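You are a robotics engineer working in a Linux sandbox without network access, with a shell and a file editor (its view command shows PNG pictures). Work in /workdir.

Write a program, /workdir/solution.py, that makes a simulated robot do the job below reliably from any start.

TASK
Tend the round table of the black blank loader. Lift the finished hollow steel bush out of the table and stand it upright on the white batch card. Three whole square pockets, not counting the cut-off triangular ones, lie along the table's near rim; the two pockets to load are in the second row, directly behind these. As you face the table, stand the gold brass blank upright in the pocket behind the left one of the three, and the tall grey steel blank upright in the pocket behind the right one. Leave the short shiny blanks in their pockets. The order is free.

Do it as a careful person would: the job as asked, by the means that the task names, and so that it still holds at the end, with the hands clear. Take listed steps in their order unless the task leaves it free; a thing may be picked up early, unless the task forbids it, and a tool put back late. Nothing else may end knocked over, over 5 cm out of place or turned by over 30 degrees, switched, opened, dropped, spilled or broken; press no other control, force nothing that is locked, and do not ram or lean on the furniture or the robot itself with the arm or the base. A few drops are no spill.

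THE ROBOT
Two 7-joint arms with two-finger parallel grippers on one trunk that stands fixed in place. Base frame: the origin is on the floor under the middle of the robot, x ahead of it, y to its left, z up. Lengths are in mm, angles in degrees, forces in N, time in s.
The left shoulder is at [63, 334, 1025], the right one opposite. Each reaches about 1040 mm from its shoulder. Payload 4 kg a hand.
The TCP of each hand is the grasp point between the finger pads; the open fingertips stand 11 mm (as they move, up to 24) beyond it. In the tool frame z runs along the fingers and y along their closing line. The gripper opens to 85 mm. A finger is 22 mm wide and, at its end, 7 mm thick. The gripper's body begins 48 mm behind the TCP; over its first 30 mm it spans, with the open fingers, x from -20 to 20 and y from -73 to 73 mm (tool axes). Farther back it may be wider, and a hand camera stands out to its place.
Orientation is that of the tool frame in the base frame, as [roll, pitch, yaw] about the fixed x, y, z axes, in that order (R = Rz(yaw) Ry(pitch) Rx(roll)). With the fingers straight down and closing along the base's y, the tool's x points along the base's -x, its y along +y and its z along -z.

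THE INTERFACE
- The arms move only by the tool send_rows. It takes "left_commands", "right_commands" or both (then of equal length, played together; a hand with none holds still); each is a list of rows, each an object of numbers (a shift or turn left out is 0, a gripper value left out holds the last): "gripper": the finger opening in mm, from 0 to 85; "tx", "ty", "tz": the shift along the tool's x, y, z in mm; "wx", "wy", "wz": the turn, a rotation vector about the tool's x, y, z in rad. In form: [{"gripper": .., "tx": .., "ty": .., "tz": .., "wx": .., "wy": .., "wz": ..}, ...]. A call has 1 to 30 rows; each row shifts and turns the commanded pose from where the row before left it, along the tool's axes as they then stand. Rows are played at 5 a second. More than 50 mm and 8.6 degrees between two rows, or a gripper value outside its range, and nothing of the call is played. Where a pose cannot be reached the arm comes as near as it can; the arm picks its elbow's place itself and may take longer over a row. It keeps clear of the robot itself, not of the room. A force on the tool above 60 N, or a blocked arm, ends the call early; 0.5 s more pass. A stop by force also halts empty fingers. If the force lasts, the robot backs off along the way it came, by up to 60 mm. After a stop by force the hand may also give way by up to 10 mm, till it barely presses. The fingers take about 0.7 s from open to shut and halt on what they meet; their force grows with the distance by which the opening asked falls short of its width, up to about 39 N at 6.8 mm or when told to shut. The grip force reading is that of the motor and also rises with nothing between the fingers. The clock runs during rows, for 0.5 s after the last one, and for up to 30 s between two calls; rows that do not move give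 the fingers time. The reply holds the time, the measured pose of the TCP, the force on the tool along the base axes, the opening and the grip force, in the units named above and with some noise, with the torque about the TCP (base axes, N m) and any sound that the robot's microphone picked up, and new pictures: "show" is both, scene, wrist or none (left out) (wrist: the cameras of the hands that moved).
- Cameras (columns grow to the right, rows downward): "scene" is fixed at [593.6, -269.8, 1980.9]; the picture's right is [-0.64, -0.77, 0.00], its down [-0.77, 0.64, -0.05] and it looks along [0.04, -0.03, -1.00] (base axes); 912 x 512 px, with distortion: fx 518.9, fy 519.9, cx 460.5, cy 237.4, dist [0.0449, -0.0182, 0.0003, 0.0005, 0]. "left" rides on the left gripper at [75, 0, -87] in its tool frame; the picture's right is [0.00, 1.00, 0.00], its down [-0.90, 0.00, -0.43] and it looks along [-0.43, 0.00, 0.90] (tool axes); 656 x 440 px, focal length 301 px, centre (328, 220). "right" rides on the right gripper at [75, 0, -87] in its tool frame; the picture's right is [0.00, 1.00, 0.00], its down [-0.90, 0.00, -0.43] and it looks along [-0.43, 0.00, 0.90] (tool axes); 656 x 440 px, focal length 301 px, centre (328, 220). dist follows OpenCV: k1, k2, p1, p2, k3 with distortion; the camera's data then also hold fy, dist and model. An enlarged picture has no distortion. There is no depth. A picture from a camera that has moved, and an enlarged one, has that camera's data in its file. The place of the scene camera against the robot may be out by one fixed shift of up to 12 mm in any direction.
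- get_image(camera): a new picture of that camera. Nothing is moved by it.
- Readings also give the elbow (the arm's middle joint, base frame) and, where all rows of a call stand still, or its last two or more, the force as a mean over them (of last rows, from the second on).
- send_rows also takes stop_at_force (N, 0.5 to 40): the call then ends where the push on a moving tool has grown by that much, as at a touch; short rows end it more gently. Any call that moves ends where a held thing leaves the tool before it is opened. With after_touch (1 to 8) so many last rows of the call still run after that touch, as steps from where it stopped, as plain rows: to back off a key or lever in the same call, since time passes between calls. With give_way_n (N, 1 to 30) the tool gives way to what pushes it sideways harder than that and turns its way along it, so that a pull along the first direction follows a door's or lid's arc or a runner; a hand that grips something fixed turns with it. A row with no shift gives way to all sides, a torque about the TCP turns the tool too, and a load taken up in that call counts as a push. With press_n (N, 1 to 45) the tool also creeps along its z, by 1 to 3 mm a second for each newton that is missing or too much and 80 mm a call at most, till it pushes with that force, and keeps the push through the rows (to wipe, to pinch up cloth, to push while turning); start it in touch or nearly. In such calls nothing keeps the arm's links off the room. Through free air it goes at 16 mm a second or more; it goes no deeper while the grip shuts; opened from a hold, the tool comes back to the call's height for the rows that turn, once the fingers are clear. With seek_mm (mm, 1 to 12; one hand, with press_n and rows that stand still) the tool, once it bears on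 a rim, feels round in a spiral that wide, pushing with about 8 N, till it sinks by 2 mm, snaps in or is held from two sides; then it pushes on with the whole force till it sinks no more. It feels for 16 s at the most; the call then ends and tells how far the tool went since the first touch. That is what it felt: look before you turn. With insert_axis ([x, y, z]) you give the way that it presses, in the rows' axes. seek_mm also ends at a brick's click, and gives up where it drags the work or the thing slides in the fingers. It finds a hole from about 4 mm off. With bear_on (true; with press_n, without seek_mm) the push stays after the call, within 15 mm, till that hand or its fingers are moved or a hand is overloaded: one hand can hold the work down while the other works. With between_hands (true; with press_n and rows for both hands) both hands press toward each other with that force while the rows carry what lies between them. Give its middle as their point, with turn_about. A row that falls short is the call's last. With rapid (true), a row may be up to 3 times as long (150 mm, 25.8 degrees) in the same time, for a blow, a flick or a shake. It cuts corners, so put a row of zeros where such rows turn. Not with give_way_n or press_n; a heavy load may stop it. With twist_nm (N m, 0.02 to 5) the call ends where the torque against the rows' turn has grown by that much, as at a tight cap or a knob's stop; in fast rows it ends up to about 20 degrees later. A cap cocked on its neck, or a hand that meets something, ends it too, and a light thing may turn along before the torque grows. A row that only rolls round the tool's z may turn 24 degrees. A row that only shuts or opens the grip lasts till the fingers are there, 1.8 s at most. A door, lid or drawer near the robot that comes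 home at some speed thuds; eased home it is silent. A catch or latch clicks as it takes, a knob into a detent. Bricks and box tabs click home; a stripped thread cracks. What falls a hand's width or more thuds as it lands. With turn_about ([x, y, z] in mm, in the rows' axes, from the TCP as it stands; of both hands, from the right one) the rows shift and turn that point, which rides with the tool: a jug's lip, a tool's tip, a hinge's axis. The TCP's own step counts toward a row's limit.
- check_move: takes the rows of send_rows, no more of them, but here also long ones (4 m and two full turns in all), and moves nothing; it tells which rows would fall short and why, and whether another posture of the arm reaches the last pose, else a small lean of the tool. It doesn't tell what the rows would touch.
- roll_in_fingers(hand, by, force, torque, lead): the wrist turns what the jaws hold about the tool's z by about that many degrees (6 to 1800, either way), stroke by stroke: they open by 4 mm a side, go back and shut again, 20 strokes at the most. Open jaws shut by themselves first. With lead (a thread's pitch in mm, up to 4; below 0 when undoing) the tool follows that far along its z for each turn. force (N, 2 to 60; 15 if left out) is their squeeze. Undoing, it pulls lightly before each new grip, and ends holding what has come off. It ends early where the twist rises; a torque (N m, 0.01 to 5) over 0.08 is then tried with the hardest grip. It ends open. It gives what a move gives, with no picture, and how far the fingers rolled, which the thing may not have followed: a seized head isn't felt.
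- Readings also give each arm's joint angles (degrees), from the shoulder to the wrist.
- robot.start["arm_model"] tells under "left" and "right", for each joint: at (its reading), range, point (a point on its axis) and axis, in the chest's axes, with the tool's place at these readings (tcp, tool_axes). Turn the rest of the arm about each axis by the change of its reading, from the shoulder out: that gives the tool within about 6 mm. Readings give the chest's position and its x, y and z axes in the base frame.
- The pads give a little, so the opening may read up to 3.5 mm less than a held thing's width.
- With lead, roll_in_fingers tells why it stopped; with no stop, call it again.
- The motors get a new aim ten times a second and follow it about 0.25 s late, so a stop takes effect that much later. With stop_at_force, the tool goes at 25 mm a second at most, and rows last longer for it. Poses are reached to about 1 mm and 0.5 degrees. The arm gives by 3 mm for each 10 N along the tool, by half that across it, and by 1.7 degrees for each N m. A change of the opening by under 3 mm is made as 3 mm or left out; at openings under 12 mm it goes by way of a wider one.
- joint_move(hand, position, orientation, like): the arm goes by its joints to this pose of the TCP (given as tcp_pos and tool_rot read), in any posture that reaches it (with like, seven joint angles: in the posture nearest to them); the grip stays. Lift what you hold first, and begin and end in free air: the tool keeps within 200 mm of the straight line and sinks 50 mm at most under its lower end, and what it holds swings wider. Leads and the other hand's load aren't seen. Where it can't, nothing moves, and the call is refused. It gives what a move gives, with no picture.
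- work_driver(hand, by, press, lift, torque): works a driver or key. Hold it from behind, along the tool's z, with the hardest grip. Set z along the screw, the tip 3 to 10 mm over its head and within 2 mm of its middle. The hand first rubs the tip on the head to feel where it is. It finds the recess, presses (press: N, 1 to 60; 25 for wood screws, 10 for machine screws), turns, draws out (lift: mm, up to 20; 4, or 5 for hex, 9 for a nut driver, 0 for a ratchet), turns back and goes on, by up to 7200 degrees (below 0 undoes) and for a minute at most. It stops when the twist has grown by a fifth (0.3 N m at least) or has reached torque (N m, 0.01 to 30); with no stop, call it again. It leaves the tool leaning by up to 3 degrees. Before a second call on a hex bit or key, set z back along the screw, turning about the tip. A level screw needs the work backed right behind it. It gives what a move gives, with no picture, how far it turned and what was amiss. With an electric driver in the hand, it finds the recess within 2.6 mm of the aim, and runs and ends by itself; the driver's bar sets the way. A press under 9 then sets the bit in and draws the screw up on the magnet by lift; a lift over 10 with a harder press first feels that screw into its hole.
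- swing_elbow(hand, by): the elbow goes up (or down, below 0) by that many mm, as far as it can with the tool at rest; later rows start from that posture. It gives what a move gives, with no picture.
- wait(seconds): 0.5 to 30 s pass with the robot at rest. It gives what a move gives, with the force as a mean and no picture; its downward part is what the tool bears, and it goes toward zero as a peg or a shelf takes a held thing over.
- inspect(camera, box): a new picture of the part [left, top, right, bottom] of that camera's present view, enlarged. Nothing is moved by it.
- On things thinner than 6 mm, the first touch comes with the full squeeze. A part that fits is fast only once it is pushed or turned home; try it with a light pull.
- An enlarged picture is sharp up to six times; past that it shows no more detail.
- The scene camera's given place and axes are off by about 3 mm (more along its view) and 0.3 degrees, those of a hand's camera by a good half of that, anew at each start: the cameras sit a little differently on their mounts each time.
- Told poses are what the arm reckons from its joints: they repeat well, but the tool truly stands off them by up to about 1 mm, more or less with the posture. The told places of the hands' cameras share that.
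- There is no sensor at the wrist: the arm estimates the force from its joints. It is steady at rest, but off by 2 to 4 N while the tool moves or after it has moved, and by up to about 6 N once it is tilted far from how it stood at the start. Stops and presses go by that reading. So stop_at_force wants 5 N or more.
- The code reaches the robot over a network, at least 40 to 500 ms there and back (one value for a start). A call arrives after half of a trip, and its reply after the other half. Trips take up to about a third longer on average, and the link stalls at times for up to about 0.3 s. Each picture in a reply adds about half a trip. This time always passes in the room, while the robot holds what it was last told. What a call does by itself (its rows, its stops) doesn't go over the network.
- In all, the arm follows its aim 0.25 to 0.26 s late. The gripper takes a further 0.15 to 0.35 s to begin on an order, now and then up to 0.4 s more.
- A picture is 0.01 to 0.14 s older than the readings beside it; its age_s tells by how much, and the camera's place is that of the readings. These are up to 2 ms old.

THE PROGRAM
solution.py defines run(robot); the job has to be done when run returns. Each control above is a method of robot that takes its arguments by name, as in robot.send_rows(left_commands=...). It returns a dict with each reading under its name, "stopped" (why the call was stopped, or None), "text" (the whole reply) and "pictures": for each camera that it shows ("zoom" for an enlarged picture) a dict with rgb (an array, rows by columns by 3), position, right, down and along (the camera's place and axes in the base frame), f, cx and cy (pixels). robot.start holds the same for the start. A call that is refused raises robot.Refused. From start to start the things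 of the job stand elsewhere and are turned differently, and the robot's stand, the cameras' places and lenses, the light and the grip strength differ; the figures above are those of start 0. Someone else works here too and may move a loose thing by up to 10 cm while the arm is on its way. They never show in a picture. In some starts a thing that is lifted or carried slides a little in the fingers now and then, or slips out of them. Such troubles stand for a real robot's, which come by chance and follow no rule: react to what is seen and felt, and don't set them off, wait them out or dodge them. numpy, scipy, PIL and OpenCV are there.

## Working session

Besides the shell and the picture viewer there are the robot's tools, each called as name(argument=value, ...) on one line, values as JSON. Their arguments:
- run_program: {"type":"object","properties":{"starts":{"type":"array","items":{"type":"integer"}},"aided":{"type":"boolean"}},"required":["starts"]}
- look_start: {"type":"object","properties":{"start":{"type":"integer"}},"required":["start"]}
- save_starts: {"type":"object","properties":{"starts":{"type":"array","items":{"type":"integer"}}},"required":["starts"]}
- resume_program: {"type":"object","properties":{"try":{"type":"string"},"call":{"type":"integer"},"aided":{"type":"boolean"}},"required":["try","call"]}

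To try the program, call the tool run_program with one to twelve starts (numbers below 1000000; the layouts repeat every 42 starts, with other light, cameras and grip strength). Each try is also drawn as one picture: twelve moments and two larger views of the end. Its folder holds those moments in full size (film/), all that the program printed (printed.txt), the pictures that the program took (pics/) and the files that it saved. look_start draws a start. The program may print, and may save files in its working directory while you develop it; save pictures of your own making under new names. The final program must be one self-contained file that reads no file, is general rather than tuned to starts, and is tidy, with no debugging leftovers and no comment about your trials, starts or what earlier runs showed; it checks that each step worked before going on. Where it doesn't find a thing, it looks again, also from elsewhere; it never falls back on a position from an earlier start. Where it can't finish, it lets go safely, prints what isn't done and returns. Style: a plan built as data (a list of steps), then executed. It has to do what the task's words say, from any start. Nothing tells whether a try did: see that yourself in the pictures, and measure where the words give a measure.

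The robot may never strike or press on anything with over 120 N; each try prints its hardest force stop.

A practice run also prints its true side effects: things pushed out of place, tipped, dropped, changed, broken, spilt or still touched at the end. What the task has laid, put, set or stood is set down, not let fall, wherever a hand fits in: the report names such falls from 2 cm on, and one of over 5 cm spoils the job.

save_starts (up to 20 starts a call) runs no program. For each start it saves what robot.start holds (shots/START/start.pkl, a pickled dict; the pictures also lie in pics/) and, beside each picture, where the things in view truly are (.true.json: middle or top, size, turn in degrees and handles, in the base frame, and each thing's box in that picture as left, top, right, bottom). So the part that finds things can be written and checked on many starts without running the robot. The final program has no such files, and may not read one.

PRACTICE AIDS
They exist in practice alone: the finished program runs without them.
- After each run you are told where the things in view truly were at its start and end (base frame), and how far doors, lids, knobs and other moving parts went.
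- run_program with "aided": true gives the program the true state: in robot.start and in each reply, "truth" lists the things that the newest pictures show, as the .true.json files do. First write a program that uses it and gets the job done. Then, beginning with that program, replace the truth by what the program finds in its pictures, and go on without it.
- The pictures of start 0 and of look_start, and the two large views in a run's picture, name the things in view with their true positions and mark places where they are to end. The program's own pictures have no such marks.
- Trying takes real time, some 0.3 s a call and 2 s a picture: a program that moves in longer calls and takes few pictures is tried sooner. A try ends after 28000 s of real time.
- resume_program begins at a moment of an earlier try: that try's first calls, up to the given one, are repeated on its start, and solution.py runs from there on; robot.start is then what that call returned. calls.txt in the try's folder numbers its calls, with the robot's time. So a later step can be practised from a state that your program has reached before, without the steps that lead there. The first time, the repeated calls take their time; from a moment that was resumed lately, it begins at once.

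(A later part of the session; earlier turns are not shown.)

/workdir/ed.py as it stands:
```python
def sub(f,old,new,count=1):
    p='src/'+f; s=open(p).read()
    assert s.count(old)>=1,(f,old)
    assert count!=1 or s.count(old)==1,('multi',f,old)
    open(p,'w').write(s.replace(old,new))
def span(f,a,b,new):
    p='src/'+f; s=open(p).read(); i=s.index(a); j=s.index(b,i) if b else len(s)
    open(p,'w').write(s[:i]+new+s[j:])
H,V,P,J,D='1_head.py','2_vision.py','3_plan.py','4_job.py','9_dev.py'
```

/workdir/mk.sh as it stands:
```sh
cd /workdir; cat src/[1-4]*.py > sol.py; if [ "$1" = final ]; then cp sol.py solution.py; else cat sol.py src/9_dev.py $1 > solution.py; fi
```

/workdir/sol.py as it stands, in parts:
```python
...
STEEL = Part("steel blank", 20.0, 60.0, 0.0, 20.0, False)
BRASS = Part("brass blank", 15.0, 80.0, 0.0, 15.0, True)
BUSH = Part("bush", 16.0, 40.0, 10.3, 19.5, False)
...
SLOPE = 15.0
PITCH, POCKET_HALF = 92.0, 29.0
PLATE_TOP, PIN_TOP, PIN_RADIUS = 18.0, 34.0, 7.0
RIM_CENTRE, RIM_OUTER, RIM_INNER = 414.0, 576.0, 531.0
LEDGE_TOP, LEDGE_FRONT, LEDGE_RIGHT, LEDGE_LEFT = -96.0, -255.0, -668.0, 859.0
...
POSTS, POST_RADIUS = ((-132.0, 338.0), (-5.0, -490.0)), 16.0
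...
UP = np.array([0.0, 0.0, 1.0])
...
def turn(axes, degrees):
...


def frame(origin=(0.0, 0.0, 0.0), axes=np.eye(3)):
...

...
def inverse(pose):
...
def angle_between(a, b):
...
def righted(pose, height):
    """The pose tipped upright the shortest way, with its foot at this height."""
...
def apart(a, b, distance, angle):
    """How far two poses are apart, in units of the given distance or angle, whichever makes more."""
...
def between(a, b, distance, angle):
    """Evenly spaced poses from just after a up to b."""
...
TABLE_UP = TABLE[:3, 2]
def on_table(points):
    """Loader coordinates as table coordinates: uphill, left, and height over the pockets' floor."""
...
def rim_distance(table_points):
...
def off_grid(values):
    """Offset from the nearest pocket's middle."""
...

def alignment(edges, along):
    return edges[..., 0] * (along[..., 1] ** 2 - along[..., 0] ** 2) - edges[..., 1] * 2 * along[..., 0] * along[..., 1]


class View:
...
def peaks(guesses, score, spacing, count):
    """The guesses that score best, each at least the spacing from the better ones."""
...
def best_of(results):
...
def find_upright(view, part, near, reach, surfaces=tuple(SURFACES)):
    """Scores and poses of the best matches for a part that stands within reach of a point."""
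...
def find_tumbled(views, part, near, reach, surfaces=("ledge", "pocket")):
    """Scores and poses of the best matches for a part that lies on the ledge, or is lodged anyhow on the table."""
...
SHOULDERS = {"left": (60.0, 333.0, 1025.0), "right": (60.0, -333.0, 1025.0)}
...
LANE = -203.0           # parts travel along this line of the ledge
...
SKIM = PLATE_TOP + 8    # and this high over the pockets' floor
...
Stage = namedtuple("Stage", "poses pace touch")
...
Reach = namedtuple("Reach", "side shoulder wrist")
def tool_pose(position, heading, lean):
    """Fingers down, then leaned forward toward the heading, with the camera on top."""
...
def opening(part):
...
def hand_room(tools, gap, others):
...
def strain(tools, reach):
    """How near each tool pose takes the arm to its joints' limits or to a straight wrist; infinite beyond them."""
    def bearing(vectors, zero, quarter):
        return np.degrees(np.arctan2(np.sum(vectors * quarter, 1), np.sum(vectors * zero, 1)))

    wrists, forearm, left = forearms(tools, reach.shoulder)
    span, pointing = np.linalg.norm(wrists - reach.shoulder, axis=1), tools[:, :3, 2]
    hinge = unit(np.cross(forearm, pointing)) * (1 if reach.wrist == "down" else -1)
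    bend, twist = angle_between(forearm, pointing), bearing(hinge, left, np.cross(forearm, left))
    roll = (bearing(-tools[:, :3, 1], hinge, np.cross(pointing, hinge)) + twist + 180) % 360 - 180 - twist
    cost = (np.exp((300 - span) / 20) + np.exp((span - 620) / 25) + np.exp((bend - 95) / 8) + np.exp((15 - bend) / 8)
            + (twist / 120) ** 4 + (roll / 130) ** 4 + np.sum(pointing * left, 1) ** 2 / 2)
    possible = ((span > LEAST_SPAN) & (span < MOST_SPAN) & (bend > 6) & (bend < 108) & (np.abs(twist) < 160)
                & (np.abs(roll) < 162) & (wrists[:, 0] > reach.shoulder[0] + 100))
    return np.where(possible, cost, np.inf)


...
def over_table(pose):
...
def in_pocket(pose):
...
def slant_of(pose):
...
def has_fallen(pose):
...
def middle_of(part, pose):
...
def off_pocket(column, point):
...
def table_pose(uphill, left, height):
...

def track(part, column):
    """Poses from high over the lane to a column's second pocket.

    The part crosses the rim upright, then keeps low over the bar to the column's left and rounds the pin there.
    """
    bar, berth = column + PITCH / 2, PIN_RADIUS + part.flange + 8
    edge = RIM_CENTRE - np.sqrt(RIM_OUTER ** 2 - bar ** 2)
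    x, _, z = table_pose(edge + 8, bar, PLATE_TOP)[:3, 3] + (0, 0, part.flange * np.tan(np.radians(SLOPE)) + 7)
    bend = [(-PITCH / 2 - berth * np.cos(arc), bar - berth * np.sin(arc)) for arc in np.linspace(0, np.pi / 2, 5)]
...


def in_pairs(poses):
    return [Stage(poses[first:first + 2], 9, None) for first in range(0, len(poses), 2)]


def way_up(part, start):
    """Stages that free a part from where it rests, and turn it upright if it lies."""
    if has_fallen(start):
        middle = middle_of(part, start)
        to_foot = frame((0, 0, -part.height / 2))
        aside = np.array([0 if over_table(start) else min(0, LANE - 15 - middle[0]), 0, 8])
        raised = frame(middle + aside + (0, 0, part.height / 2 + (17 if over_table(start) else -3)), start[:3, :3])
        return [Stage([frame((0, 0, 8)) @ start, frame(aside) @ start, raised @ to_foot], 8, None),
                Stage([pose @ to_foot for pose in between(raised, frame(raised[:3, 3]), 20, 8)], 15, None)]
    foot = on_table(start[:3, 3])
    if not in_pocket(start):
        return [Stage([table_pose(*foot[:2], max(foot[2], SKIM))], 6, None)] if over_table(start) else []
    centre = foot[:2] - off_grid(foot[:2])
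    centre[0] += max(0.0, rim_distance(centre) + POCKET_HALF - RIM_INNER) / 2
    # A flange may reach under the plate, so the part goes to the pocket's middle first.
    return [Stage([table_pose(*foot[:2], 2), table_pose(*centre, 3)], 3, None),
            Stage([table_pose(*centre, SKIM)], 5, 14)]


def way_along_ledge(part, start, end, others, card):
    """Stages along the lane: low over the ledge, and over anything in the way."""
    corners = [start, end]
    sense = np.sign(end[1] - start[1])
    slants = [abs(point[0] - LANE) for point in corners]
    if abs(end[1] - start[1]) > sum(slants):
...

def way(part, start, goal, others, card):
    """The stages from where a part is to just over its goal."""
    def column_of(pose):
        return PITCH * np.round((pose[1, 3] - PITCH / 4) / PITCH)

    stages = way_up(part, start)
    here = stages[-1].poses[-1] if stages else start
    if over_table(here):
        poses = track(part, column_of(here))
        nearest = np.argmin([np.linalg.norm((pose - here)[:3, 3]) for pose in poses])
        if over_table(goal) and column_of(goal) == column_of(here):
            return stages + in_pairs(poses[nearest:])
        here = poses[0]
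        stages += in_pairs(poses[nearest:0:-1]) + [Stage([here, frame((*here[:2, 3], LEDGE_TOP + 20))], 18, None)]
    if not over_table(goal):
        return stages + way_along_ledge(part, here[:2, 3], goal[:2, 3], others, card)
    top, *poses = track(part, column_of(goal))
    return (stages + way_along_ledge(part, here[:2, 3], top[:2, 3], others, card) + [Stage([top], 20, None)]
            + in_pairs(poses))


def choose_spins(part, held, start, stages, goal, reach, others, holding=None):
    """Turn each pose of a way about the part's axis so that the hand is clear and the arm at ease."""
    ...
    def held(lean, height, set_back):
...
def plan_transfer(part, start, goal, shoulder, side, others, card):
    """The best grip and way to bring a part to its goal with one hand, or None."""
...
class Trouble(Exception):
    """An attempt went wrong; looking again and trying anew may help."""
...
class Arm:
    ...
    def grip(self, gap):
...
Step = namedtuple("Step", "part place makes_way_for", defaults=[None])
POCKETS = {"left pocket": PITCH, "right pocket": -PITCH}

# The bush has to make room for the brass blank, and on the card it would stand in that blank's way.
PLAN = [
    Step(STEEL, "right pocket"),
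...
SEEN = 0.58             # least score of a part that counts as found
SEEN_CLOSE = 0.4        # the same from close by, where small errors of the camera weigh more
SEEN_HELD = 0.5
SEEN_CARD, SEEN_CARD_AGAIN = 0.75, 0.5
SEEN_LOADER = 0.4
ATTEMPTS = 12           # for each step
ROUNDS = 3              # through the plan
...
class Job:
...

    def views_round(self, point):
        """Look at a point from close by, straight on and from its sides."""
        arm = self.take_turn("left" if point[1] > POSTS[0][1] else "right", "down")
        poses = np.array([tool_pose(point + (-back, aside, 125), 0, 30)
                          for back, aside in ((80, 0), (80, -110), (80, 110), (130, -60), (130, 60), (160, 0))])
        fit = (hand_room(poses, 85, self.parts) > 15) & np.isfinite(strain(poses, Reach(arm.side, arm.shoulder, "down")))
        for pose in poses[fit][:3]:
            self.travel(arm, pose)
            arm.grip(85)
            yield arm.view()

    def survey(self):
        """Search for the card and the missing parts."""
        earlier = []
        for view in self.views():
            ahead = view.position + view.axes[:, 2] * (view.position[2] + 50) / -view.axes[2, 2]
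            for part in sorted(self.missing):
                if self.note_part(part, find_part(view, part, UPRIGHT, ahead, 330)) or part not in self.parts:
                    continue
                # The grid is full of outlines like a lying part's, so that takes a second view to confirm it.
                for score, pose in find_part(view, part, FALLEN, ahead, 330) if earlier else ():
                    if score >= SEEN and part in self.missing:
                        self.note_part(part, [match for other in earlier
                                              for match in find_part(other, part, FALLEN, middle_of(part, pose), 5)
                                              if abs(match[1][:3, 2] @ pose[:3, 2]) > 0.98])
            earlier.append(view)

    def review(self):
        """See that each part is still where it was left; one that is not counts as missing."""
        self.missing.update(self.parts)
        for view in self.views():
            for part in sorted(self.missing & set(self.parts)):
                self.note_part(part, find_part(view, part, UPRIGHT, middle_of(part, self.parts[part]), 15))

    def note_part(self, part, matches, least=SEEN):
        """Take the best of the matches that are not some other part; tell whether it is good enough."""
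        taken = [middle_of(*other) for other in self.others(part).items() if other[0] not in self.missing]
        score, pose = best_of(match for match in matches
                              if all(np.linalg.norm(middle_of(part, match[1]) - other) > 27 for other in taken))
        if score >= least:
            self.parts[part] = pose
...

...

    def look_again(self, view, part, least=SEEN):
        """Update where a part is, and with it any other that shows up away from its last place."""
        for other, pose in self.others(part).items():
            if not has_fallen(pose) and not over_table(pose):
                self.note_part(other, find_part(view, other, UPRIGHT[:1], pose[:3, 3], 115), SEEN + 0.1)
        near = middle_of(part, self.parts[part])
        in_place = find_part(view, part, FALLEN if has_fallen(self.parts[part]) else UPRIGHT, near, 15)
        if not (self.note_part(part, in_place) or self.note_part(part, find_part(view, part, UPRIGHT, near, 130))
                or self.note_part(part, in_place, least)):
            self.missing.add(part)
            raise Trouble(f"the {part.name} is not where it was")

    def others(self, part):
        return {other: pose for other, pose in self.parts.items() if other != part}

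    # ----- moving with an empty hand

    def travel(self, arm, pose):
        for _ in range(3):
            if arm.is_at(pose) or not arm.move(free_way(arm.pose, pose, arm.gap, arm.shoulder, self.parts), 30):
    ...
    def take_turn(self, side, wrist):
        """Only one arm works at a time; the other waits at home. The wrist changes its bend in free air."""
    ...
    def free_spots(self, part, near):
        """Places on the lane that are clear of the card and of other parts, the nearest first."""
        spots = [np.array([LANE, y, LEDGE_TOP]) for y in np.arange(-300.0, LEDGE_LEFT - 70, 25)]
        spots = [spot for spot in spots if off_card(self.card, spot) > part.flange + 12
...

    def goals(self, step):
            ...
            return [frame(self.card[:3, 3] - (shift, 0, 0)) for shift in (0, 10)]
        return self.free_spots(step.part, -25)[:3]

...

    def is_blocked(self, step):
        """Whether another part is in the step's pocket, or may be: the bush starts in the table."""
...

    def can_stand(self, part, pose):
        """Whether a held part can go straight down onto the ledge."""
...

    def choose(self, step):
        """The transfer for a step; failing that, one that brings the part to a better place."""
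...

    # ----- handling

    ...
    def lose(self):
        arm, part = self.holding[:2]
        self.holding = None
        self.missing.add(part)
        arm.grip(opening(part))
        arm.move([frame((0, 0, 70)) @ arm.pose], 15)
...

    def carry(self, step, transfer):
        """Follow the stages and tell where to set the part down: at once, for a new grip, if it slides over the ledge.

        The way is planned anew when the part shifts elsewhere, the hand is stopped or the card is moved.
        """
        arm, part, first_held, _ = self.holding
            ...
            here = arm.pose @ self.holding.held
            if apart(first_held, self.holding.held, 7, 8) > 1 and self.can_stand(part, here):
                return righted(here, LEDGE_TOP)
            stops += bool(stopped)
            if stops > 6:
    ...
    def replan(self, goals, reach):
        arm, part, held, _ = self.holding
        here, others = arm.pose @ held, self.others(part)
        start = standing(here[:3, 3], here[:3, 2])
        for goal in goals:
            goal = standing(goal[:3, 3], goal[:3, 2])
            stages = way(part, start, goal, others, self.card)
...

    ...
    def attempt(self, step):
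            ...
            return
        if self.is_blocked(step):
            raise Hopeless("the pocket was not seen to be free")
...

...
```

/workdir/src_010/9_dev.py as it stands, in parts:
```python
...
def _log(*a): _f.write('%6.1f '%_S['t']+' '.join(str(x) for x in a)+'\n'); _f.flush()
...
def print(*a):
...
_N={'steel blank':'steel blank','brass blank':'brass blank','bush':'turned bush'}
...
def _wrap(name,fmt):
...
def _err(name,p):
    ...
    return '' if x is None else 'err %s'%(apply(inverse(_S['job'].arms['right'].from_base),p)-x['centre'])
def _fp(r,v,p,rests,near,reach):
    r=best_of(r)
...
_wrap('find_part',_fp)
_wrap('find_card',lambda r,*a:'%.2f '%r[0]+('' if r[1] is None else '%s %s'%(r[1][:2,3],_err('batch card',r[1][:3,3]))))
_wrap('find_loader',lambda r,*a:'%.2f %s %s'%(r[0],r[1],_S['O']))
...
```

```bash
cd /workdir && cat th.py t3.py t2.py s1.py sq.py; ls runs | tr '\n' ' '
```

```text
from sq import *
import sol as S
PT={p.name:p for p in (S.STEEL,S.BRASS,S.BUSH)}
def draw(im,v,P,pose,col,k=3,o=(0,0)):
    pts,tan,w=S.part_outline(P,S.middle_of(P,pose)[None],pose[None,:3,2],v.position)
    for p,ww in zip(v.project(pts[0])[0],w[0]):
        if ww>0: cv2.circle(im,(int((p[0]+.5-o[0])*k),int((p[1]+.5-o[1])*k)),2,col,-1)
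if __name__=='__main__':
    ims=[]
    for d,idx in zip(sys.argv[1::2],sys.argv[2::2]):
        for i in idx.split(','):
            c=Q('runs/'+d,i); v=S.View(c,S.inverse(c['tool'])); n,h,e=c['hold']; P=PT[n]
            im=np.ascontiguousarray(cv2.resize(gam(c['rgb'],.5)[150:370,215:435],None,fx=3,fy=3,interpolation=cv2.INTER_CUBIC))
            draw(im,v,P,e@h,(0,255,0),3,(215,150)); draw(im,v,P,S.find_held(v,P,e@h)[1],(255,0,0),3,(215,150)); ims.append(im)
    save('v/a.png',grid(ims,3))
from th import *
import time
np.set_printoptions(suppress=True,precision=1,linewidth=200)
N={'steel blank':'steel blank','brass blank':'brass blank','bush':'turned bush'}
def one(d):
    n=len(glob.glob(d+'/q*.pkl')); prev=None; out=[]; errs=[]; sup=[]
    for i in range(n):
        c=Q(d,i)
        if c.get('hold') and c['gap']>20:
            P=PT[c['hold'][0]]
            if not prev.get('hold'):
                h=c['hold'][1]; sc,seen=S.find_held(S.View(prev,S.inverse(prev['tool'])),P,h,False)
                held=h@S.frame((S.apply(S.inverse(h),seen[:3,3])[0],0,0)); ce=seen@S.inverse(held)
                e0=S.apply(S.inverse(prev['tool']@held),prev['truth'][N[P.name]]['centre'])-[0,0,P.height/2]
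                out.append(f' grip {i-1} {P.name} {sc:.2f} cam {ce[:3,3]} err {e0}')
            sc,seen=S.find_held(S.View(c,S.inverse(c['tool'])),P,ce@held); now=S.inverse(ce)@seen; x=c['truth'][N[P.name]]
            H=c['tool']@now; e=S.apply(S.inverse(H),x['centre'])-[0,0,P.height/2]; ang=S.angle_between(now[:3,2],held[:3,2])
            dd=S.apply(S.inverse(held),S.middle_of(P,now))-[0,0,P.height/2]; sup.append(sc)
            if np.linalg.norm(dd)>3 or ang>3 or np.linalg.norm(e-e0)>4 or sc<.55:
                out.append(f'   {i} {sc:.2f} d {dd} ang {ang:.0f} err {e} tilt {x["tilt"]}/{S.angle_between(H[:3,2],S.UP):.0f}')
                if sc>.5 and (np.linalg.norm(dd)>3 or ang>3): held=now
            else: errs.append(np.linalg.norm(dd))
        prev=c
    return d+' n %d mean %.1f sup %.2f\n'%(len(errs),np.mean(errs),np.mean(sup))+'\n'.join(out)
if __name__=='__main__':
    from multiprocessing import Pool
    for r in Pool(2).imap(one,sys.argv[1:]): print(r)
from sol import *
import time
np.set_printoptions(suppress=True,precision=0,linewidth=200)
def show(p,s,g,O,side,oth,card):
    t=time.time(); r=plan_transfer(p,s,g,np.array(SHOULDERS[side])-O,side,oth,card); print(p.name,side,'%.1fs'%(time.time()-t),r and (r.cost,angle_between(r.held[:3,2],-UP),inverse(r.held)[:3,3]))
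    if r: print('  ',' | '.join('%s %.0f'%(st.poses[-1][:3,3],np.degrees(np.arctan2(st.poses[-1][1,0],st.poses[-1][0,0]))) for st in r.stages))
O=np.array([757,-360,916.]); card=frame((-188,356,-94),turn('z',90)); br={BRASS:frame((-193,668,-96))}
show(STEEL,frame((-187,610,-96)),table_pose(0,-92,0),O,'right',{**br,BUSH:table_pose(-13,95,0)},card)
st={STEEL:table_pose(0,-92,0)}
show(BUSH,table_pose(-13,95,0),frame((-203,-50,-96)),O,'right',{**br,**st},card)
show(BRASS,frame((-189,790,-96)),table_pose(0,92,0),O,'right',{BUSH:frame((-203,-50,-96)),**st},card)
show(BRASS,frame((-189,790,-96)),frame((-203,690,-96)),O,'left',{BUSH:frame((-203,-50,-96)),**st},card)
show(BUSH,frame((-203,-50,-96)),frame((-191,356,-94)),O,'right',st,card)
import sys,re,glob,pickle,numpy as np
np.set_printoptions(suppress=True,precision=0,linewidth=200)
N={'steel blank':'steel blank','brass blank':'brass blank','bush':'turned bush'}
for d in sys.argv[1:]:
    try: L=open(d+'/log.txt').read().split('\n')
    except: continue
    for k,l in enumerate(L):
        m=re.search(r'the (steel blank|brass blank|bush) slipped out',l)
        if not m: continue
        at=[x for x in L[:k] if 'HELDERR' in x or 'left the tool' in x][-1]
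        pos=re.search(r'send \d+ (\[.*?\])',at).group(1)
        out=''
        nx=[re.search(r'pic (\d+)',x) for x in L[k:k+400] if 'pic' in x]
        seen=[]
        for p in sorted({int(x.group(1)) for x in nx})[:3]:
            c=pickle.load(open(f'{d}/q{p:03d}.pkl','rb')); t=c['truth'][N[m.group(1)]]
            seen.append('%s t%d'%(np.array(t['centre'])-c['O'],t['tilt']))
        print(d[5:],m.group(1),pos,'->',seen[0],'|',seen[-1])
from u import *
import sys,glob
def Q(d,i):
    c=pickle.load(open(f'{d}/q{int(i):03d}.pkl','rb')); c['rgb']=cv2.imdecode(c['rgb'],1); return c
if __name__=='__main__':
    ims=[]
    for d,idx in zip(sys.argv[1::2],sys.argv[2::2]):
        for i in idx.split(','):
            im=np.ascontiguousarray(gam(Q('runs/'+d,i)['rgb'],.75))
            if im.shape[1]!=656: im=np.ascontiguousarray(cv2.resize(im,(656,int(656*im.shape[0]/im.shape[1])))[:440])
            cv2.putText(im,d+' '+i,(5,20),0,.6,(255,255,0),2); ims.append(im)
    save('v/a.png',grid(ims,3 if len(ims)>4 else 2))
003_start1 004_start1 005_start0 005_start10 005_start11 005_start12 005_start2 005_start3 005_start4 005_start5 005_start6 005_start7 005_start8 005_start9 006_start1 007_start0 007_start1 007_start11 007_start2 007_start4 007_start5 007_start6 007_start8 008_start0 008_start11 008_start12 008_start16 008_start18 008_start2 008_start24 008_start4 008_start5 008_start6 008_start7 008_start8 009_start1 009_start16 009_start18 009_start24 009_start4 009_start6 010_start0 010_start11 010_start12 010_start13 010_start17 010_start2 010_start24 010_start28 010_start5 010_start7 010_start8 010_start9 011_start43 011_start45 011_start51 011_start52 011_start53 011_start55 011_start56 011_start57 011_start60 011_start61 011_start62 011_start63 
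```

```bash
cd /workdir && grep -H "MOVED turned bush" runs/0*/log.txt | cut -c1-130 | tail -30; python s1.py runs/00[5-9]* runs/01* | cut -c1-150
```

```text
runs/007_start5/log.txt: 393.6 MOVED turned bush [-203.  -47.  -76.] [-213.    9.  -76.] 0 -32.0
runs/007_start5/log.txt: 393.6 MOVED turned bush [-213.    9.  -76.] [-215.   16.  -76.] 0 -29.0
runs/008_start16/log.txt: 276.6 MOVED turned bush [-191.  100.  -76.] [-164.  172.  -76.] 0 -20.0
runs/008_start16/log.txt: 278.2 MOVED turned bush [-164.  172.  -76.] [-159.  186.  -76.] 0 -19.0
runs/010_start0/log.txt: 971.3 MOVED turned bush [-242.  176.  -78.] [-245.  171.  -78.] 96 89.0
runs/010_start11/log.txt: 264.2 MOVED turned bush [-203.  -23.  -76.] [-222. -109.  -76.] 0 0.0
runs/011_start45/log.txt: 284.0 MOVED turned bush [-168.  141.  -78.] [-167.  137.  -78.] 96 -164.0
runs/011_start52/log.txt: 344.8 MOVED turned bush [-99.  93.   2.] [-99.  89.   2.] 70 -26.0
runs/011_start52/log.txt: 348.0 MOVED turned bush [-99.  89.   2.] [-100.   76.    1.] 76 -38.0
runs/011_start53/log.txt: 246.7 MOVED turned bush [-160.  172.  -76.] [-104.  185.  -76.] 0 2.0
runs/011_start60/log.txt: 373.1 MOVED turned bush [-227.   80.  -78.] [-327.   93. -155.] 74 -164.0
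runs/011_start60/log.txt: 375.9 MOVED turned bush [-327.   93. -155.] [-524.  385. -898.] 96 -110.0
007_start2 bush [-23.8  94.3  65.3] -> [-18.  97.  16.] t15 | [-18.  97.  16.] t15
007_start6 bush [-23.1  95.5  77.2] -> [-18.  97.  16.] t15 | [-18.  97.  16.] t15
007_start6 bush [-202.9   -2.1  -37.7] -> [-204.   50.  -76.] t0 | [-204.   50.  -76.] t0
007_start8 bush [-207.4  -45.4  -24.8] -> [-205.  -43.  -76.] t0 | [-205.  -43.  -76.] t0
008_start16 bush [-210.1   87.9   19.1] -> [-191.  100.  -76.] t0 | [-159.  186.  -76.] t0
008_start2 brass blank [-179.1   88.6   42.2] -> [-204.   47.  -81.] t90 | [-204.   47.  -81.] t90
008_start24 steel blank [-214.3  231.3  -12.5] -> [-205.  281.  -66.] t0 | [-205.  281.  -66.] t0
008_start4 bush [-24.8  88.4  66.9] -> [-14.  95.  17.] t15 | [-14.  95.  17.] t15
008_start4 brass blank [-215.1  229.7  -26.4] -> [-202.  291.  -56.] t0 | [-202.  291.  -56.] t0
010_start0 steel blank [-209.   -40.7   34.3] -> [-204.  -44.  -66.] t0 | [-208.   30.  -66.] t0
010_start0 bush [-193.8  131.8   48. ] -> [-242.  176.  -78.] t96 | [-242.  176.  -78.] t96
010_start24 steel blank [-206.5  -41.8   34.8] -> [-211.  -49.  -66.] t0 | [-211.  -49.  -66.] t0
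010_start24 bush [-207.3  -28.5  -33.3] -> [-180.  -24.  -76.] t0 | [-180.  -24.  -76.] t0
010_start28 brass blank [-210.5  145.3   36.1] -> [-217.  407.  -81.] t90 | [-217.  407.  -81.] t90
010_start5 brass blank [-161.7  143.2   35. ] -> [-173.  143.  -56.] t0 | [-173.  143.  -56.] t0
011_start43 steel blank [-207.3  -41.4   36.9] -> [-219.  -47.  -66.] t0 | [-219.  -47.  -66.] t0
011_start43 steel blank [-154.7  -48.6   30.5] -> [-183.  -27.  -66.] t0 | [-183.  -27.  -66.] t0
011_start43 steel blank [-156.9  -47.2   36.6] -> [-183.  -45.  -76.] t90 | [-183.  -45.  -76.] t90
011_start43 bush [-45.3  96.8  58.4] -> [-16.  84.  25.] t23 | [-16.  84.  25.] t23
011_start45 steel blank [-102.9  -59.9   43.9] -> [-132.  -65.   15.] t15 | [-132.  -65.   15.] t15
011_start45 steel blank [-92.9 -69.2  48. ] -> [-97. -94.   4.] t73 | [-97. -94.   4.] t73
011_start45 bush [-208.9  134.6  -33. ] -> [-168.  141.  -78.] t96 | [-168.  141.  -78.] t96
011_start45 brass blank [-144.1  141.5   45.9] -> [-398.  234. -901.] t90 | [-398.  234. -901.] t90
011_start51 steel blank [-101.6  -59.1   46.7] -> [-138.  -62.   13.] t15 | [-138.  -62.   13.] t15
011_start51 steel blank [-149.7  -55.    32. ] -> [-139.  -59.   13.] t15 | [-139.  -59.   13.] t15
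011_start51 steel blank [-69.3 -77.6  54.8] -> [-80. -68.  28.] t15 | [-80. -68.  28.] t15
011_start51 steel blank [-94.5 -61.3  46.9] -> [-80. -67.  29.] t15 | [-88. -63.  26.] t15
011_start51 bush [-209.9  133.   -32.7] -> [-144.   99.  -78.] t96 | [-144.   99.  -78.] t96
011_start51 brass blank [-143.5  131.9   37.5] -> [-199.  194.  -81.] t90 | [-199.  194.  -81.] t90
011_start52 steel blank [-99.4 -60.2  46.2] -> [-114.  -64.   19.] t14 | [-114.  -64.   19.] t14
011_start52 steel blank [-23.6 -88.   66.6] -> [  -9. -100.   28.] t56 | [  -9. -100.   28.] t56
011_start52 bush [-80.4 102.7  51.3] -> [-99.  93.   2.] t70 | [-99.  93.   2.] t70
011_start52 brass blank [-93.8 122.4  47.1] -> [-108.   96.   25.] t57 | [-108.   96.   25.] t57
011_start53 steel blank [-154.2  -47.6   29.6] -> [-211.  -83.  -76.] t90 | [-211.  -83.  -76.] t90
011_start53 bush [-22.6  92.4  66.6] -> [-14.  95.  17.] t15 | [-14.  95.  17.] t15
011_start53 bush [-203.2  137.5  -23. ] -> [-160.  172.  -76.] t0 | [-104.  185.  -76.] t0
011_start53 brass blank [-207.2  140.7   35.6] -> [-457.  204. -901.] t90 | [-457.  204. -901.] t90
011_start55 steel blank [-45.7 -89.7  61.3] -> [-50. -87.  37.] t15 | [-50. -87.  37.] t15
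011_start55 steel blank [-59.4 -84.7  55.9] -> [-51. -86.  36.] t15 | [-51. -86.  36.] t15
011_start55 steel blank [-62.5 -83.5  55. ] -> [-54. -85.  36.] t15 | [-54. -85.  36.] t15
011_start55 steel blank [-63.7 -82.5  55.5] -> [-58. -84.  35.] t15 | [-58. -84.  35.] t15
011_start55 steel blank [-67.9 -81.1  53.9] -> [-58. -84.  35.] t15 | [-63. -83.  33.] t15
011_start55 bush [-18.4  94.3  43.7] -> [-18.  96.  16.] t15 | [-18.  96.  16.] t15
011_start55 bush [-208.8  140.1  -32.5] -> [-187.   69.  -76.] t0 | [-187.   69.  -76.] t0
011_start55 brass blank [-141.4  144.4   32.6] -> [-169.  183.  -81.] t90 | [-169.  183.  -81.] t90
011_start56 steel blank [-102.2  -61.1   43.9] -> [-128.  -63.   16.] t15 | [-128.  -63.   16.] t15
011_start56 steel blank [-108.9  -46.    43.3] -> [-129.  -46.   16.] t15 | [-129.  -46.   16.] t15
011_start56 steel blank [-25.5 -90.8  66. ] -> [-52. -83.  36.] t15 | [-52. -83.  36.] t15
011_start56 steel blank [-65.9 -82.   54.5] -> [-54. -83.  35.] t15 | [-54. -83.  35.] t15
011_start56 steel blank [-66.9 -83.3  54.1] -> [-55. -84.  35.] t15 | [-58. -85.  34.] t15
011_start56 bush [-141.1  134.4   34.1] -> [-133.  139.    4.] t15 | [-133.  139.    4.] t15
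011_start56 bush [-143.   132.5   20.7] -> [-132.  138.    4.] t15 | [-132.  138.    4.] t15
011_start56 bush [-206.6  134.7  -34.9] -> [-197.  154.  -76.] t0 | [-197.  154.  -76.] t0
011_start56 brass blank [-93.9 123.   45. ] -> [-204.  113.  -81.] t90 | [-204.  113.  -81.] t90
011_start57 steel blank [-46.4 -91.3  61.3] -> [-63. -89.  33.] t15 | [-63. -89.  33.] t15
011_start57 steel blank [-70.7 -87.3  53.2] -> [-63. -90.  33.] t15 | [-63. -90.  33.] t15
011_start57 steel blank [-72.2 -86.7  52.7] -> [-64. -89.  33.] t15 | [-64. -89.  33.] t15
011_start57 steel blank [-73.3 -85.2  52.1] -> [-64. -89.  33.] t15 | [-65. -89.  33.] t15
011_start57 bush [-206.9  134.6  -32. ] -> [-159.  152.  -76.] t0 | [-159.  152.  -76.] t0
011_start57 brass blank [-92.3 125.3  45.5] -> [-727.  283. -762.] t90 | [-748.  280. -761.] t90
011_start60 steel blank [-151.9  -43.9   29.7] -> [-187.  -63.  -66.] t0 | [-187.  -63.  -66.] t0
011_start60 steel blank [-154.7  -49.5   31. ] -> [-187.  -43.  -66.] t0 | [-187.  -43.  -66.] t0
011_start60 steel blank [-46.8 -92.7  65.1] -> [ -97. -102.    6.] t71 | [ -97. -102.    6.] t71
011_start60 bush [-209.3  143.   -34.4] -> [-227.   80.  -78.] t96 | [-227.   80.  -78.] t96
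011_start60 brass blank [-46.   96.3  58.5] -> [-196.  -26.  -81.] t90 | [-196.  -26.  -81.] t90
011_start61 steel blank [-154.9  -46.8   30.5] -> [-176.  -41.  -66.] t0 | [-176.  -41.  -66.] t0
011_start61 steel blank [-103.8  -60.8   60.7] -> [-114.  -61.   20.] t14 | [-114.  -61.   20.] t14
011_start61 steel blank [-123.2  -57.5   39.1] -> [-116.  -62.   19.] t15 | [-116.  -62.   19.] t15
011_start61 steel blank [-126.   -57.6   38.1] -> [-118.  -63.   19.] t15 | [-118.  -63.   19.] t15
011_start61 steel blank [-91.5 -68.5  47.6] -> [-119.  -66.   28.] t15 | [-97. -91.   4.] t72
011_start61 bush [-207.5  138.8  -31.7] -> [-179.  135.  -76.] t0 | [-179.  135.  -76.] t0
011_start61 brass blank [-139.8  134.5   35.9] -> [-217.  221.  -81.] t90 | [-217.  221.  -81.] t90
011_start62 steel blank [-47.4 -87.7  59.9] -> [-56. -81.  35.] t15 | [-56. -81.  35.] t15
011_start62 steel blank [-24.8 -89.2  65. ] -> [ -9. -89.  28.] t56 | [ -9. -89.  28.] t56
011_start62 bush [-207.5  132.9  -33. ] -> [-175.  175.  -76.] t0 | [-175.  175.  -76.] t0
011_start62 brass blank [-140.5  142.5   34.7] -> [-1122.  -427.  -901.] t90 | [-1122.  -427.  -901.] t90
011_start63 steel blank [-153.6  -47.    28.8] -> [-188.  -99.  -76.] t90 | [-188.  -99.  -76.] t90
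011_start63 bush [-79.2 105.7  50.2] -> [-101.   78.    1.] t75 | [-101.   78.    1.] t75
011_start63 brass blank [-138.9  135.8   35.4] -> [-163.   79.  -81.] t90 | [-163.   79.  -81.] t90
```

```bash
cd /workdir && cat > e1.py <<'EOF'
from ed import *
# ---- vision tidy
sub(V,'''def alignment(edges, along):
    return edges[..., 0] * (along[..., 1] ** 2 - along[..., 0] ** 2) - edges[..., 1] * 2 * along[..., 0] * along[..., 1]
''','''def alignment(edges, along):
    x, y = along[..., 0], along[..., 1]
    return edges[..., 0] * (y * y - x * x) - edges[..., 1] * 2 * x * y
''')
# ---- planning
sub(P,"(bend > 6)","(bend > 12)")
span(P,'def track(part, column):','def in_pairs','''def column_of(pose):
    return PITCH * np.round((pose[1, 3] - PITCH / 4) / PITCH)


def track(part, column):
    """Poses from the lane up over the table's rim, and from there on to a column's second pocket.

    The part crosses the rim upright, then keeps low over the bar to the column's left and rounds the pin there.
    """
    bar, berth = column + PITCH / 2, PIN_RADIUS + part.flange + 8
    edge = RIM_CENTRE - np.sqrt(RIM_OUTER ** 2 - bar ** 2)
    x, _, z = table_pose(edge + 8, bar, PLATE_TOP)[:3, 3] + (0, 0, part.flange * np.tan(np.radians(SLOPE)) + 7)
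    ascent = [(LANE, bar, LEDGE_TOP + part.height / 2), (x - part.flange - 30, bar, z - 2), (x, bar, z)]
    bend = [(-PITCH / 2 - berth * np.cos(arc), bar - berth * np.sin(arc)) for arc in np.linspace(0, np.pi / 2, 5)]
    spots = [(edge + 24, bar)] + bend + [(-PITCH / 4, column), (0, column)]
    return [frame(spot) for spot in ascent], [table_pose(*spot, SKIM) for spot in spots]


''')
span(P,'def way_up(part, start):','def way_along_ledge','''def way_up(part, start):
    """Stages that free a part from where it rests, and turn it upright if it has fallen."""
    axis, foot = start[:3, 2], on_table(start[:3, 3])
    unwedged = frame(20 * TABLE_UP + 13 * (axis @ TABLE_UP) * axis) @ start
    if has_fallen(start):
        aside = min(0, LANE - 15 - middle_of(part, start)[0])
        freed = [unwedged] if over_table(start) else [frame((0, 0, 8)) @ start, frame((aside, 0, 8)) @ start]
        raised = frame(middle_of(part, freed[-1]) + (0, 0, part.height / 2 - 3), start[:3, :3])
        turning = [raised] + between(raised, frame(raised[:3, 3]), 20, 8)
        return [Stage(freed, 5, 14), Stage([pose @ frame((0, 0, -part.height / 2)) for pose in turning], 15, None)]
    if not over_table(start):
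        return []
    if not in_pocket(start):
        return [Stage([table_pose(*foot[:2], max(foot[2], SKIM))], 6, None)]
    if slant_of(start) > 5:
        return [Stage([unwedged, table_pose(*on_table(unwedged[:3, 3])[:2], SKIM)], 5, 14)]
    centre = foot[:2] - off_grid(foot[:2])
    centre[0] += max(0.0, rim_distance(centre) + POCKET_HALF - RIM_INNER) / 2
    # A flange may reach under the plate, so the part goes to the pocket's middle first.
    return [Stage([table_pose(*foot[:2], foot[2] + 2), table_pose(*centre, foot[2] + 3)], 3, None),
            Stage([table_pose(*centre, SKIM)], 5, 14)]


''')
span(P,'def way(part, start, goal','def choose_spins','''def way(part, start, goal, others, card):
    """The stages from where a part is to just over its goal. None of them ends where the part could fall far."""
    stages = way_up(part, start)
    here = stages[-1].poses[-1] if stages else start
    if over_table(here):
        ascent, poses = track(part, column_of(here))
        nearest = np.argmin([np.linalg.norm((pose - here)[:3, 3]) for pose in poses])
        if over_table(goal) and column_of(goal) == column_of(here):
            return stages + in_pairs(poses[nearest:])
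        stages += in_pairs(poses[nearest::-1]) + [Stage(ascent[::-1], 18, None)]
        here = ascent[0]
    if not over_table(goal):
        return stages + way_along_ledge(part, here[:2, 3], goal[:2, 3], others, card)
    ascent, poses = track(part, column_of(goal))
    return (stages + way_along_ledge(part, here[:2, 3], ascent[0][:2, 3], others, card)
            + [Stage(ascent[:1], 16, None), Stage(ascent[1:] + poses[:1], 16, None)] + in_pairs(poses[1:]))


''')
# ---- job
sub(J,'''SEEN_HELD = 0.5
''','''SEEN_TUMBLED, SEEN_TUMBLED_AGAIN = 0.38, 0.28
SEEN_HELD = 0.5
''')
sub(J,'''POCKETS = {"left pocket": PITCH, "right pocket": -PITCH}
''','''POCKETS = {"left pocket": PITCH, "right pocket": -PITCH}
LAY_BY = -325.0         # where on the lane a part waits: out of the others' way, and well clear of the table
HAND_OVER = 225.0       # where on the lane both hands reach with ease
''')
span(J,'    def views_round','    def note_part','''    def views_round(self, point):
        """Look at a point from close by, straight on and from its sides."""
        arm = self.take_turn("left" if point[1] > POSTS[0][1] else "right", "down")
        poses = np.array([tool_pose(point + (-back, aside, 125), 0, 30)
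                          for back, aside in ((80, 0), (80, -110), (80, 110), (130, -60), (130, 60), (160, 0))])
        in_reach = np.isfinite(strain(poses, Reach(arm.side, arm.shoulder, "down")))
        for pose in poses[in_reach & (hand_room(poses, 85, self.parts) > 15)][:3]:
            self.travel(arm, pose)
            arm.grip(85)
            yield arm.view()

    def survey(self):
        """Search for the card and the missing parts. One that was seen before may have tumbled."""
        leads = {part: [] for part in self.missing & set(self.parts)}
        for view in self.views():
            ahead = view.position + view.axes[:, 2] * (view.position[2] + 50) / -view.axes[2, 2]
            for part in sorted(self.missing):
                if not self.note_part(part, find_upright(view, part, ahead, 330)) and part in leads:
                    leads[part] += self.unclaimed(part, find_tumbled([view], part, ahead, 330, ["ledge"]))
        for part in sorted(self.missing & set(leads)):
            self.follow_leads(part, np.array([(*middle_of(part, pose), score) for score, pose in leads[part]]))

    def follow_leads(self, part, leads):
        """Much looks like a tumbled part from afar, so the likeliest places get a close look."""
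        points = [lead[:3] for lead in peaks(leads, lambda batch: batch[:, 3], 60, 4)]
        uphill, left, _ = on_table(middle_of(part, self.parts[part]))
        if abs(left) < 3 * PITCH:
            downhill = table_pose((uphill - PITCH) / 2, left, PLATE_TOP)[:3, 3]
            points.insert(0 if over_table(self.parts[part]) else 2, downhill)
        matches = []
        for point in points:
            views = list(self.views_round(point))
            if any(self.note_part(part, find_upright(view, part, point, 85)) for view in views):
                return
            matches += find_tumbled(views, part, point, 85) if len(views) > 1 else []
            if self.note_part(part, matches):
                return
        self.note_part(part, matches, SEEN_TUMBLED)

    def review(self):
        """See that each part is still where it was left; one that is not counts as missing."""
        self.missing.update(self.parts)
        for view in self.views():
            for part in sorted(self.missing & set(self.parts)):
                self.note_part(part, find_upright(view, part, middle_of(part, self.parts[part]), 15))

    def unclaimed(self, part, matches):
        """The matches that are not some other part."""
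        taken = [middle_of(*other) for other in self.others(part).items() if other[0] not in self.missing]
        return [(score, pose) for score, pose in matches
                if all(np.linalg.norm(middle_of(part, pose) - other) > 27 for other in taken)]

''')
span(J,'    def note_part','        if score >= least:','''    def note_part(self, part, matches, least=SEEN):
        """Take the best of the matches if it is good enough, and tell whether it is."""
        score, pose = best_of(self.unclaimed(part, matches))
''')
span(J,'    def look_again','    def others','''    def look_again(self, view, part, least=SEEN):
        """Update where a part is, and with it any other that shows up away from its last place."""
        for other, pose in self.others(part).items():
            if not has_fallen(pose) and not over_table(pose):
                self.note_part(other, find_upright(view, other, pose[:3, 3], 115, ["ledge"]), SEEN + 0.1)
        last = self.parts[part]
        near = middle_of(part, last)
        if slant_of(last) > 2:
            match = fit_tumbled([view], part, "pocket" if over_table(last) else "ledge", near, last[:3, 2])
            found = self.note_part(part, [match], SEEN_TUMBLED_AGAIN)
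        else:
            in_place = find_upright(view, part, near, 15)
            found = (self.note_part(part, in_place) or self.note_part(part, find_upright(view, part, near, 130))
                     or self.note_part(part, in_place, least))
        if not found:
            self.missing.add(part)
            raise Trouble(f"the {part.name} is not where it was")

''')
sub(J,"np.arange(-300.0, LEDGE_LEFT - 70, 25)","np.arange(LAY_BY, LEDGE_LEFT - 70, 25)")
sub(J,"return self.free_spots(step.part, -25)[:3]","return self.free_spots(step.part, LAY_BY)[:12:3]")
span(J,'    def is_blocked','    def can_stand','''    def is_free(self, part, column):
        """Whether no other part is in a column's second pocket; the bush starts in the table."""
        return BUSH in self.parts and all(off_pocket(column, middle_of(*other)) > 10
                                          for other in self.others(part).items())

''')
sub(J,"        if self.is_blocked(step):","        if step.place in POCKETS and not self.is_free(step.part, POCKETS[step.place]):")
span(J,'    def choose(self','    # ----- handling','''    def best_transfer(self, part, goals):
        """The easiest transfer to the first of these goals that a hand has a way to."""
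        for goal in goals:
            plans = [plan_transfer(part, self.parts[part], goal, arm.shoulder, arm.side, self.others(part), self.card)
                     for arm in self.arms.values()]
            if any(plans):
                return min(filter(None, plans), key=lambda plan: plan.cost + 3 * (plan.reach.side != self.working))
        return None

    def choose(self, step):
        """The transfer for a step; if there is none or only a hard one, one that brings the part to a better place."""
        part, start = step.part, self.parts[step.part]
        transfer = None if has_fallen(start) and not over_table(start) else self.best_transfer(part, self.goals(step))
        if start[1, 3] > POSTS[0][1] and not has_fallen(start) and (transfer is None or transfer.cost > HARD):
            transfer = self.best_transfer(part, self.free_spots(part, HAND_OVER)[:3]) or transfer
        nearby = self.free_spots(part, middle_of(part, start)[1] - (0 if has_fallen(start) else 100))
        transfer = transfer or self.best_transfer(part, nearby[:12:2])
        if transfer is None:
            self.missing.add(part)
            raise Trouble(f"no hand has a clear way with the {part.name}")
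        return transfer

''')
sub(J,"ATTEMPTS = 12 ","HARD = 16.0             # the cost of a transfer that takes an arm near its limits\nATTEMPTS = 12 ")
sub(J,'''        arm, part = self.holding[:2]
        self.holding = None
        self.missing.add(part)
        arm.grip(opening(part))''','''        arm, part, held, _ = self.holding
        self.holding = None
        self.parts[part] = arm.pose @ held
        self.missing.add(part)
        arm.grip(opening(part))''')
sub(J,'''            if apart(first_held, self.holding.held, 7, 8) > 1 and self.can_stand(part, here):
                return righted(here, LEDGE_TOP)
''','''            if apart(first_held, self.holding.held, 7, 8) > 1:
                if self.can_stand(part, here):
                    return righted(here, LEDGE_TOP)
                if goals and over_table(here) and not over_table(goal) and self.is_free(part, column_of(here)):
                    goals.insert(0, table_pose(0, column_of(here), 0))
''')
sub(J,'''        """Follow the stages and tell where to set the part down: at once, for a new grip, if it slides over the ledge.

        The way is planned anew when the part shifts elsewhere, the hand is stopped or the card is moved.
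''','''        """Follow the stages and tell where to set the part down: close by, for a new grip, if it has slid.

        The way is planned anew when the part shifts, the hand is stopped or the card is moved.
''')
span(D,'def _fp(','_wrap(\'find_card\'','''def _fp(r,v,p,*a):
    r=best_of(r) if isinstance(r,list) else r
    return '%s %s %.2f '%(p.name,a[1] if np.ndim(a[1])==0 else '',r[0])+('' if r[1] is None else '%s ax %s %s'%(middle_of(p,r[1]),r[1][:3,2],_err(_N[p.name],middle_of(p,r[1]))))
_wrap('find_upright',_fp)
_ft=fit_tumbled
def fit_tumbled(*a):
    r=_ft(*a)
    if _tb.extract_stack(limit=2)[0].name=='look_again': _log('    fit_tumbled pic',_S['n']-1,_fp(r,*a))
    return r
_wrap('find_tumbled',lambda r,v,*a:'nv%d '%len(v)+_fp(r,v,*a))
''')
EOF
python e1.py && sh mk.sh && cat > f1.py <<'EOF'
import sys,time,json,numpy as np
from sol import *
import u
def layout(s):
    st,t=u.start(s); O=np.array(t['first loading pocket']['top'])-[0,92,0]
    P={p:frame(np.array(t[n]['centre'])-O-[0,0,p.height/2]) for p,n in((STEEL,'steel blank'),(BRASS,'brass blank')) if n in t}
    c=t['batch card']; card=frame((*(np.array(c['centre'])-O)[:2],-94),turn('z',c['yaw']))
    return O,P,card
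def best(part,start,goal,O,others,card):
    R=[plan_transfer(part,start,goal,np.array(SHOULDERS[side])-O,side,others,card) for side in('right','left')]
    return min(filter(None,R),key=lambda r:r.cost+3*(r.reach.side=='left'),default=None)
def d(r):
    if r is None: return '   NONE          '
    z=(r.stages[0].poses[0]@inverse(r.held))[:3,2]
    return '%s%s %4.1f l%2.0f a%3.0f  '%(r.reach.side[0],r.reach.wrist[0],r.cost,angle_between(r.held[:3,2],-UP),np.degrees(np.arctan2(z[1],z[0])))
def one(s):
    try: O,P,card=layout(s)
    except Exception as e: return f'{s} x {e}'
    if len(P)<2: return f'{s} hidden'
    b=table_pose(-13,93,0); sg=table_pose(0,-92,0); bg=table_pose(0,92,0); pk=frame((LANE,LAY_BY,-96))
    return ' '.join(map(str,(s,O[:2],int(P[STEEL][1,3]),int(P[BRASS][1,3]),int(card[1,3]),d(best(STEEL,P[STEEL],sg,O,{BRASS:P[BRASS],BUSH:b},card)),d(best(BUSH,b,pk,O,{BRASS:P[BRASS],STEEL:sg},card)),
      d(best(BRASS,P[BRASS],bg,O,{BUSH:pk,STEEL:sg},card)),d(best(BUSH,pk,frame(card[:3,3]),O,{BRASS:bg,STEEL:sg},card)))))
if __name__=='__main__':
    from multiprocessing import Pool
    for r in Pool(2).imap(one,range(30)): print(r,flush=True)
EOF
OMP_NUM_THREADS=1 python f1.py
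```

```text
0 [ 757. -360.] 514 592 397 ru 13.1 l56 a 25   ru 14.3 l56 a 31   ru  8.7 l63 a 45   ru 13.3 l56 a-50  
1 [ 757. -360.] 557 682 415 ru 13.1 l56 a 25   ru 14.3 l56 a 31   ru  9.2 l63 a 45   ru 12.8 l56 a-10  
2 [ 757. -360.] 506 627 411 ru 12.8 l56 a 25   ru 14.3 l56 a 31   ru  8.8 l63 a 45   ru 12.9 l56 a-10  
3 [ 807. -360.] 543 688 387 ru  9.0 l56 a 25   ru  9.6 l56 a  0   ru  9.1 l63 a 40   ru  8.7 l56 a-35  
4 [ 757. -360.] 671 766 490 ru 14.3 l63 a 40   ru 14.3 l56 a 31   ru 14.2 l63 a 45   ru 12.3 l56 a-10  
5 [ 757. -310.] 503 665 405 ru 12.5 l56 a 30   ru 14.9 l56 a  0   ru  8.8 l63 a 45   ru 13.1 l56 a-55  
6 [ 757. -410.] 696 766 486 ru 13.0 l63 a 50   ru 13.4 l56 a 26   ru 10.1 l63 a 50   ru 12.4 l56 a-20  
7 [ 757. -360.] 618 727 458 ru 13.9 l56 a 30   ru 14.3 l56 a 31   ru 11.8 l63 a 45   ru 12.3 l56 a-10  
8 [ 757. -360.] 613 689 527 ru 13.7 l56 a 30   ru 14.3 l56 a 31   ru  9.3 l63 a 45   ru 12.4 l56 a-10  
9 [ 757. -410.] 597 811 481 ru 12.6 l56 a 45   ru 13.4 l56 a 26   ru 12.2 l63 a 45   ru 11.8 l56 a-20  
10 [ 757. -410.] 525 640 425 ru 12.4 l56 a 45   ru 13.4 l56 a 26   ru  9.2 l63 a 50   ru 12.8 l56 a-20  
11 [ 807. -310.] 657 740 495 ru 12.8 l63 a 40   ru 10.1 l56 a  0   lu  9.9 l63 a-25   ru  9.8 l63 a  0  
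12 [ 757. -360.] 635 790 511 ru 14.1 l63 a 45   ru 14.3 l56 a 31   lu 11.8 l63 a-30   ru 12.3 l56 a-10  
13 [ 757. -360.] 537 619 356 ru 13.2 l56 a 30   ru 14.3 l56 a 31   ru  8.8 l63 a 50   ru 13.7 l56 a-50  
14 [ 807. -360.] 647 736 487 ru  9.8 l63 a 35   ru  9.6 l56 a  0   ru 10.4 l63 a 40   ru  9.1 l56 a-15  
15 [ 757. -410.] 609 706 484 ru 12.5 l56 a 40   ru 13.4 l56 a 26   ru  9.4 l63 a 50   ru 12.2 l56 a-20  
16 [ 807. -310.] 677 744 485 ru 17.3 l63 a 40   ru 10.1 l56 a  0   lu  9.8 l63 a-25   ru  9.6 l63 a  0  
17 [ 807. -310.] 631 714 508 ru 11.5 l63 a 35   ru 10.1 l56 a  0   lu  9.7 l63 a-25   ru  9.8 l63 a  0  
18 [ 757. -260.] 615 728 490 ru 13.4 l63 a 40   ru 14.4 l56 a  0   lu 10.2 l63 a-25   ru 13.8 l56 a-55  
19 [ 807. -360.] 532 644 353 ru  8.7 l56 a 30   ru  9.6 l56 a  0   ru  6.7 l63 a 40   ru  9.0 l56 a-35  
20 [ 757. -360.] 555 638 388 ru 13.2 l56 a 25   ru 14.3 l56 a 31   ru  9.0 l63 a 45   ru 13.3 l56 a-50  
21 [ 807. -360.] 565 697 474 ru  9.0 l56 a 30   ru  9.6 l56 a  0   ru  7.9 l63 a 40   ru  9.0 l56 a-15  
22 [ 757. -360.] 583 654 406 ru 13.8 l56 a 25   ru 14.3 l56 a 31   ru  9.1 l63 a 45   ru 13.1 l56 a-10  
23 [ 757. -410.] 512 682 425 ru 12.4 l56 a 45   ru 13.4 l56 a 26   ru  9.4 l63 a 50   ru 12.8 l56 a-20  
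24 [ 757. -360.] 601 664 499 ru 14.8 l56 a 65   ru 14.3 l56 a 31   ru  9.0 l63 a 45   ru 12.3 l56 a-10  
25 [ 807. -360.] 527 626 410 ru  8.6 l56 a 30   ru  9.6 l56 a  0   ru  6.5 l63 a 40   ru  8.7 l56 a-15  
26 [ 757. -360.] 502 686 412 ru 12.8 l56 a 25   ru 14.3 l56 a 31   ru  9.2 l63 a 45   ru 12.9 l56 a-10  
27 [ 807. -360.] 610 668 515 ru 10.7 l63 a 60   ru  9.6 l56 a  0   ru  7.3 l63 a 40   ru  9.4 l63 a-10  
28 [ 757. -310.] 608 671 498 ru 14.5 l63 a 60   ru 14.9 l56 a  0   ru  9.3 l63 a 45   ru 12.9 l56 a  0  
29 [ 757. -410.] 574 640 418 ru 13.2 l56 a 50   ru 13.4 l56 a 26   ru  9.3 l63 a 50   ru 13.0 l56 a-20  
```

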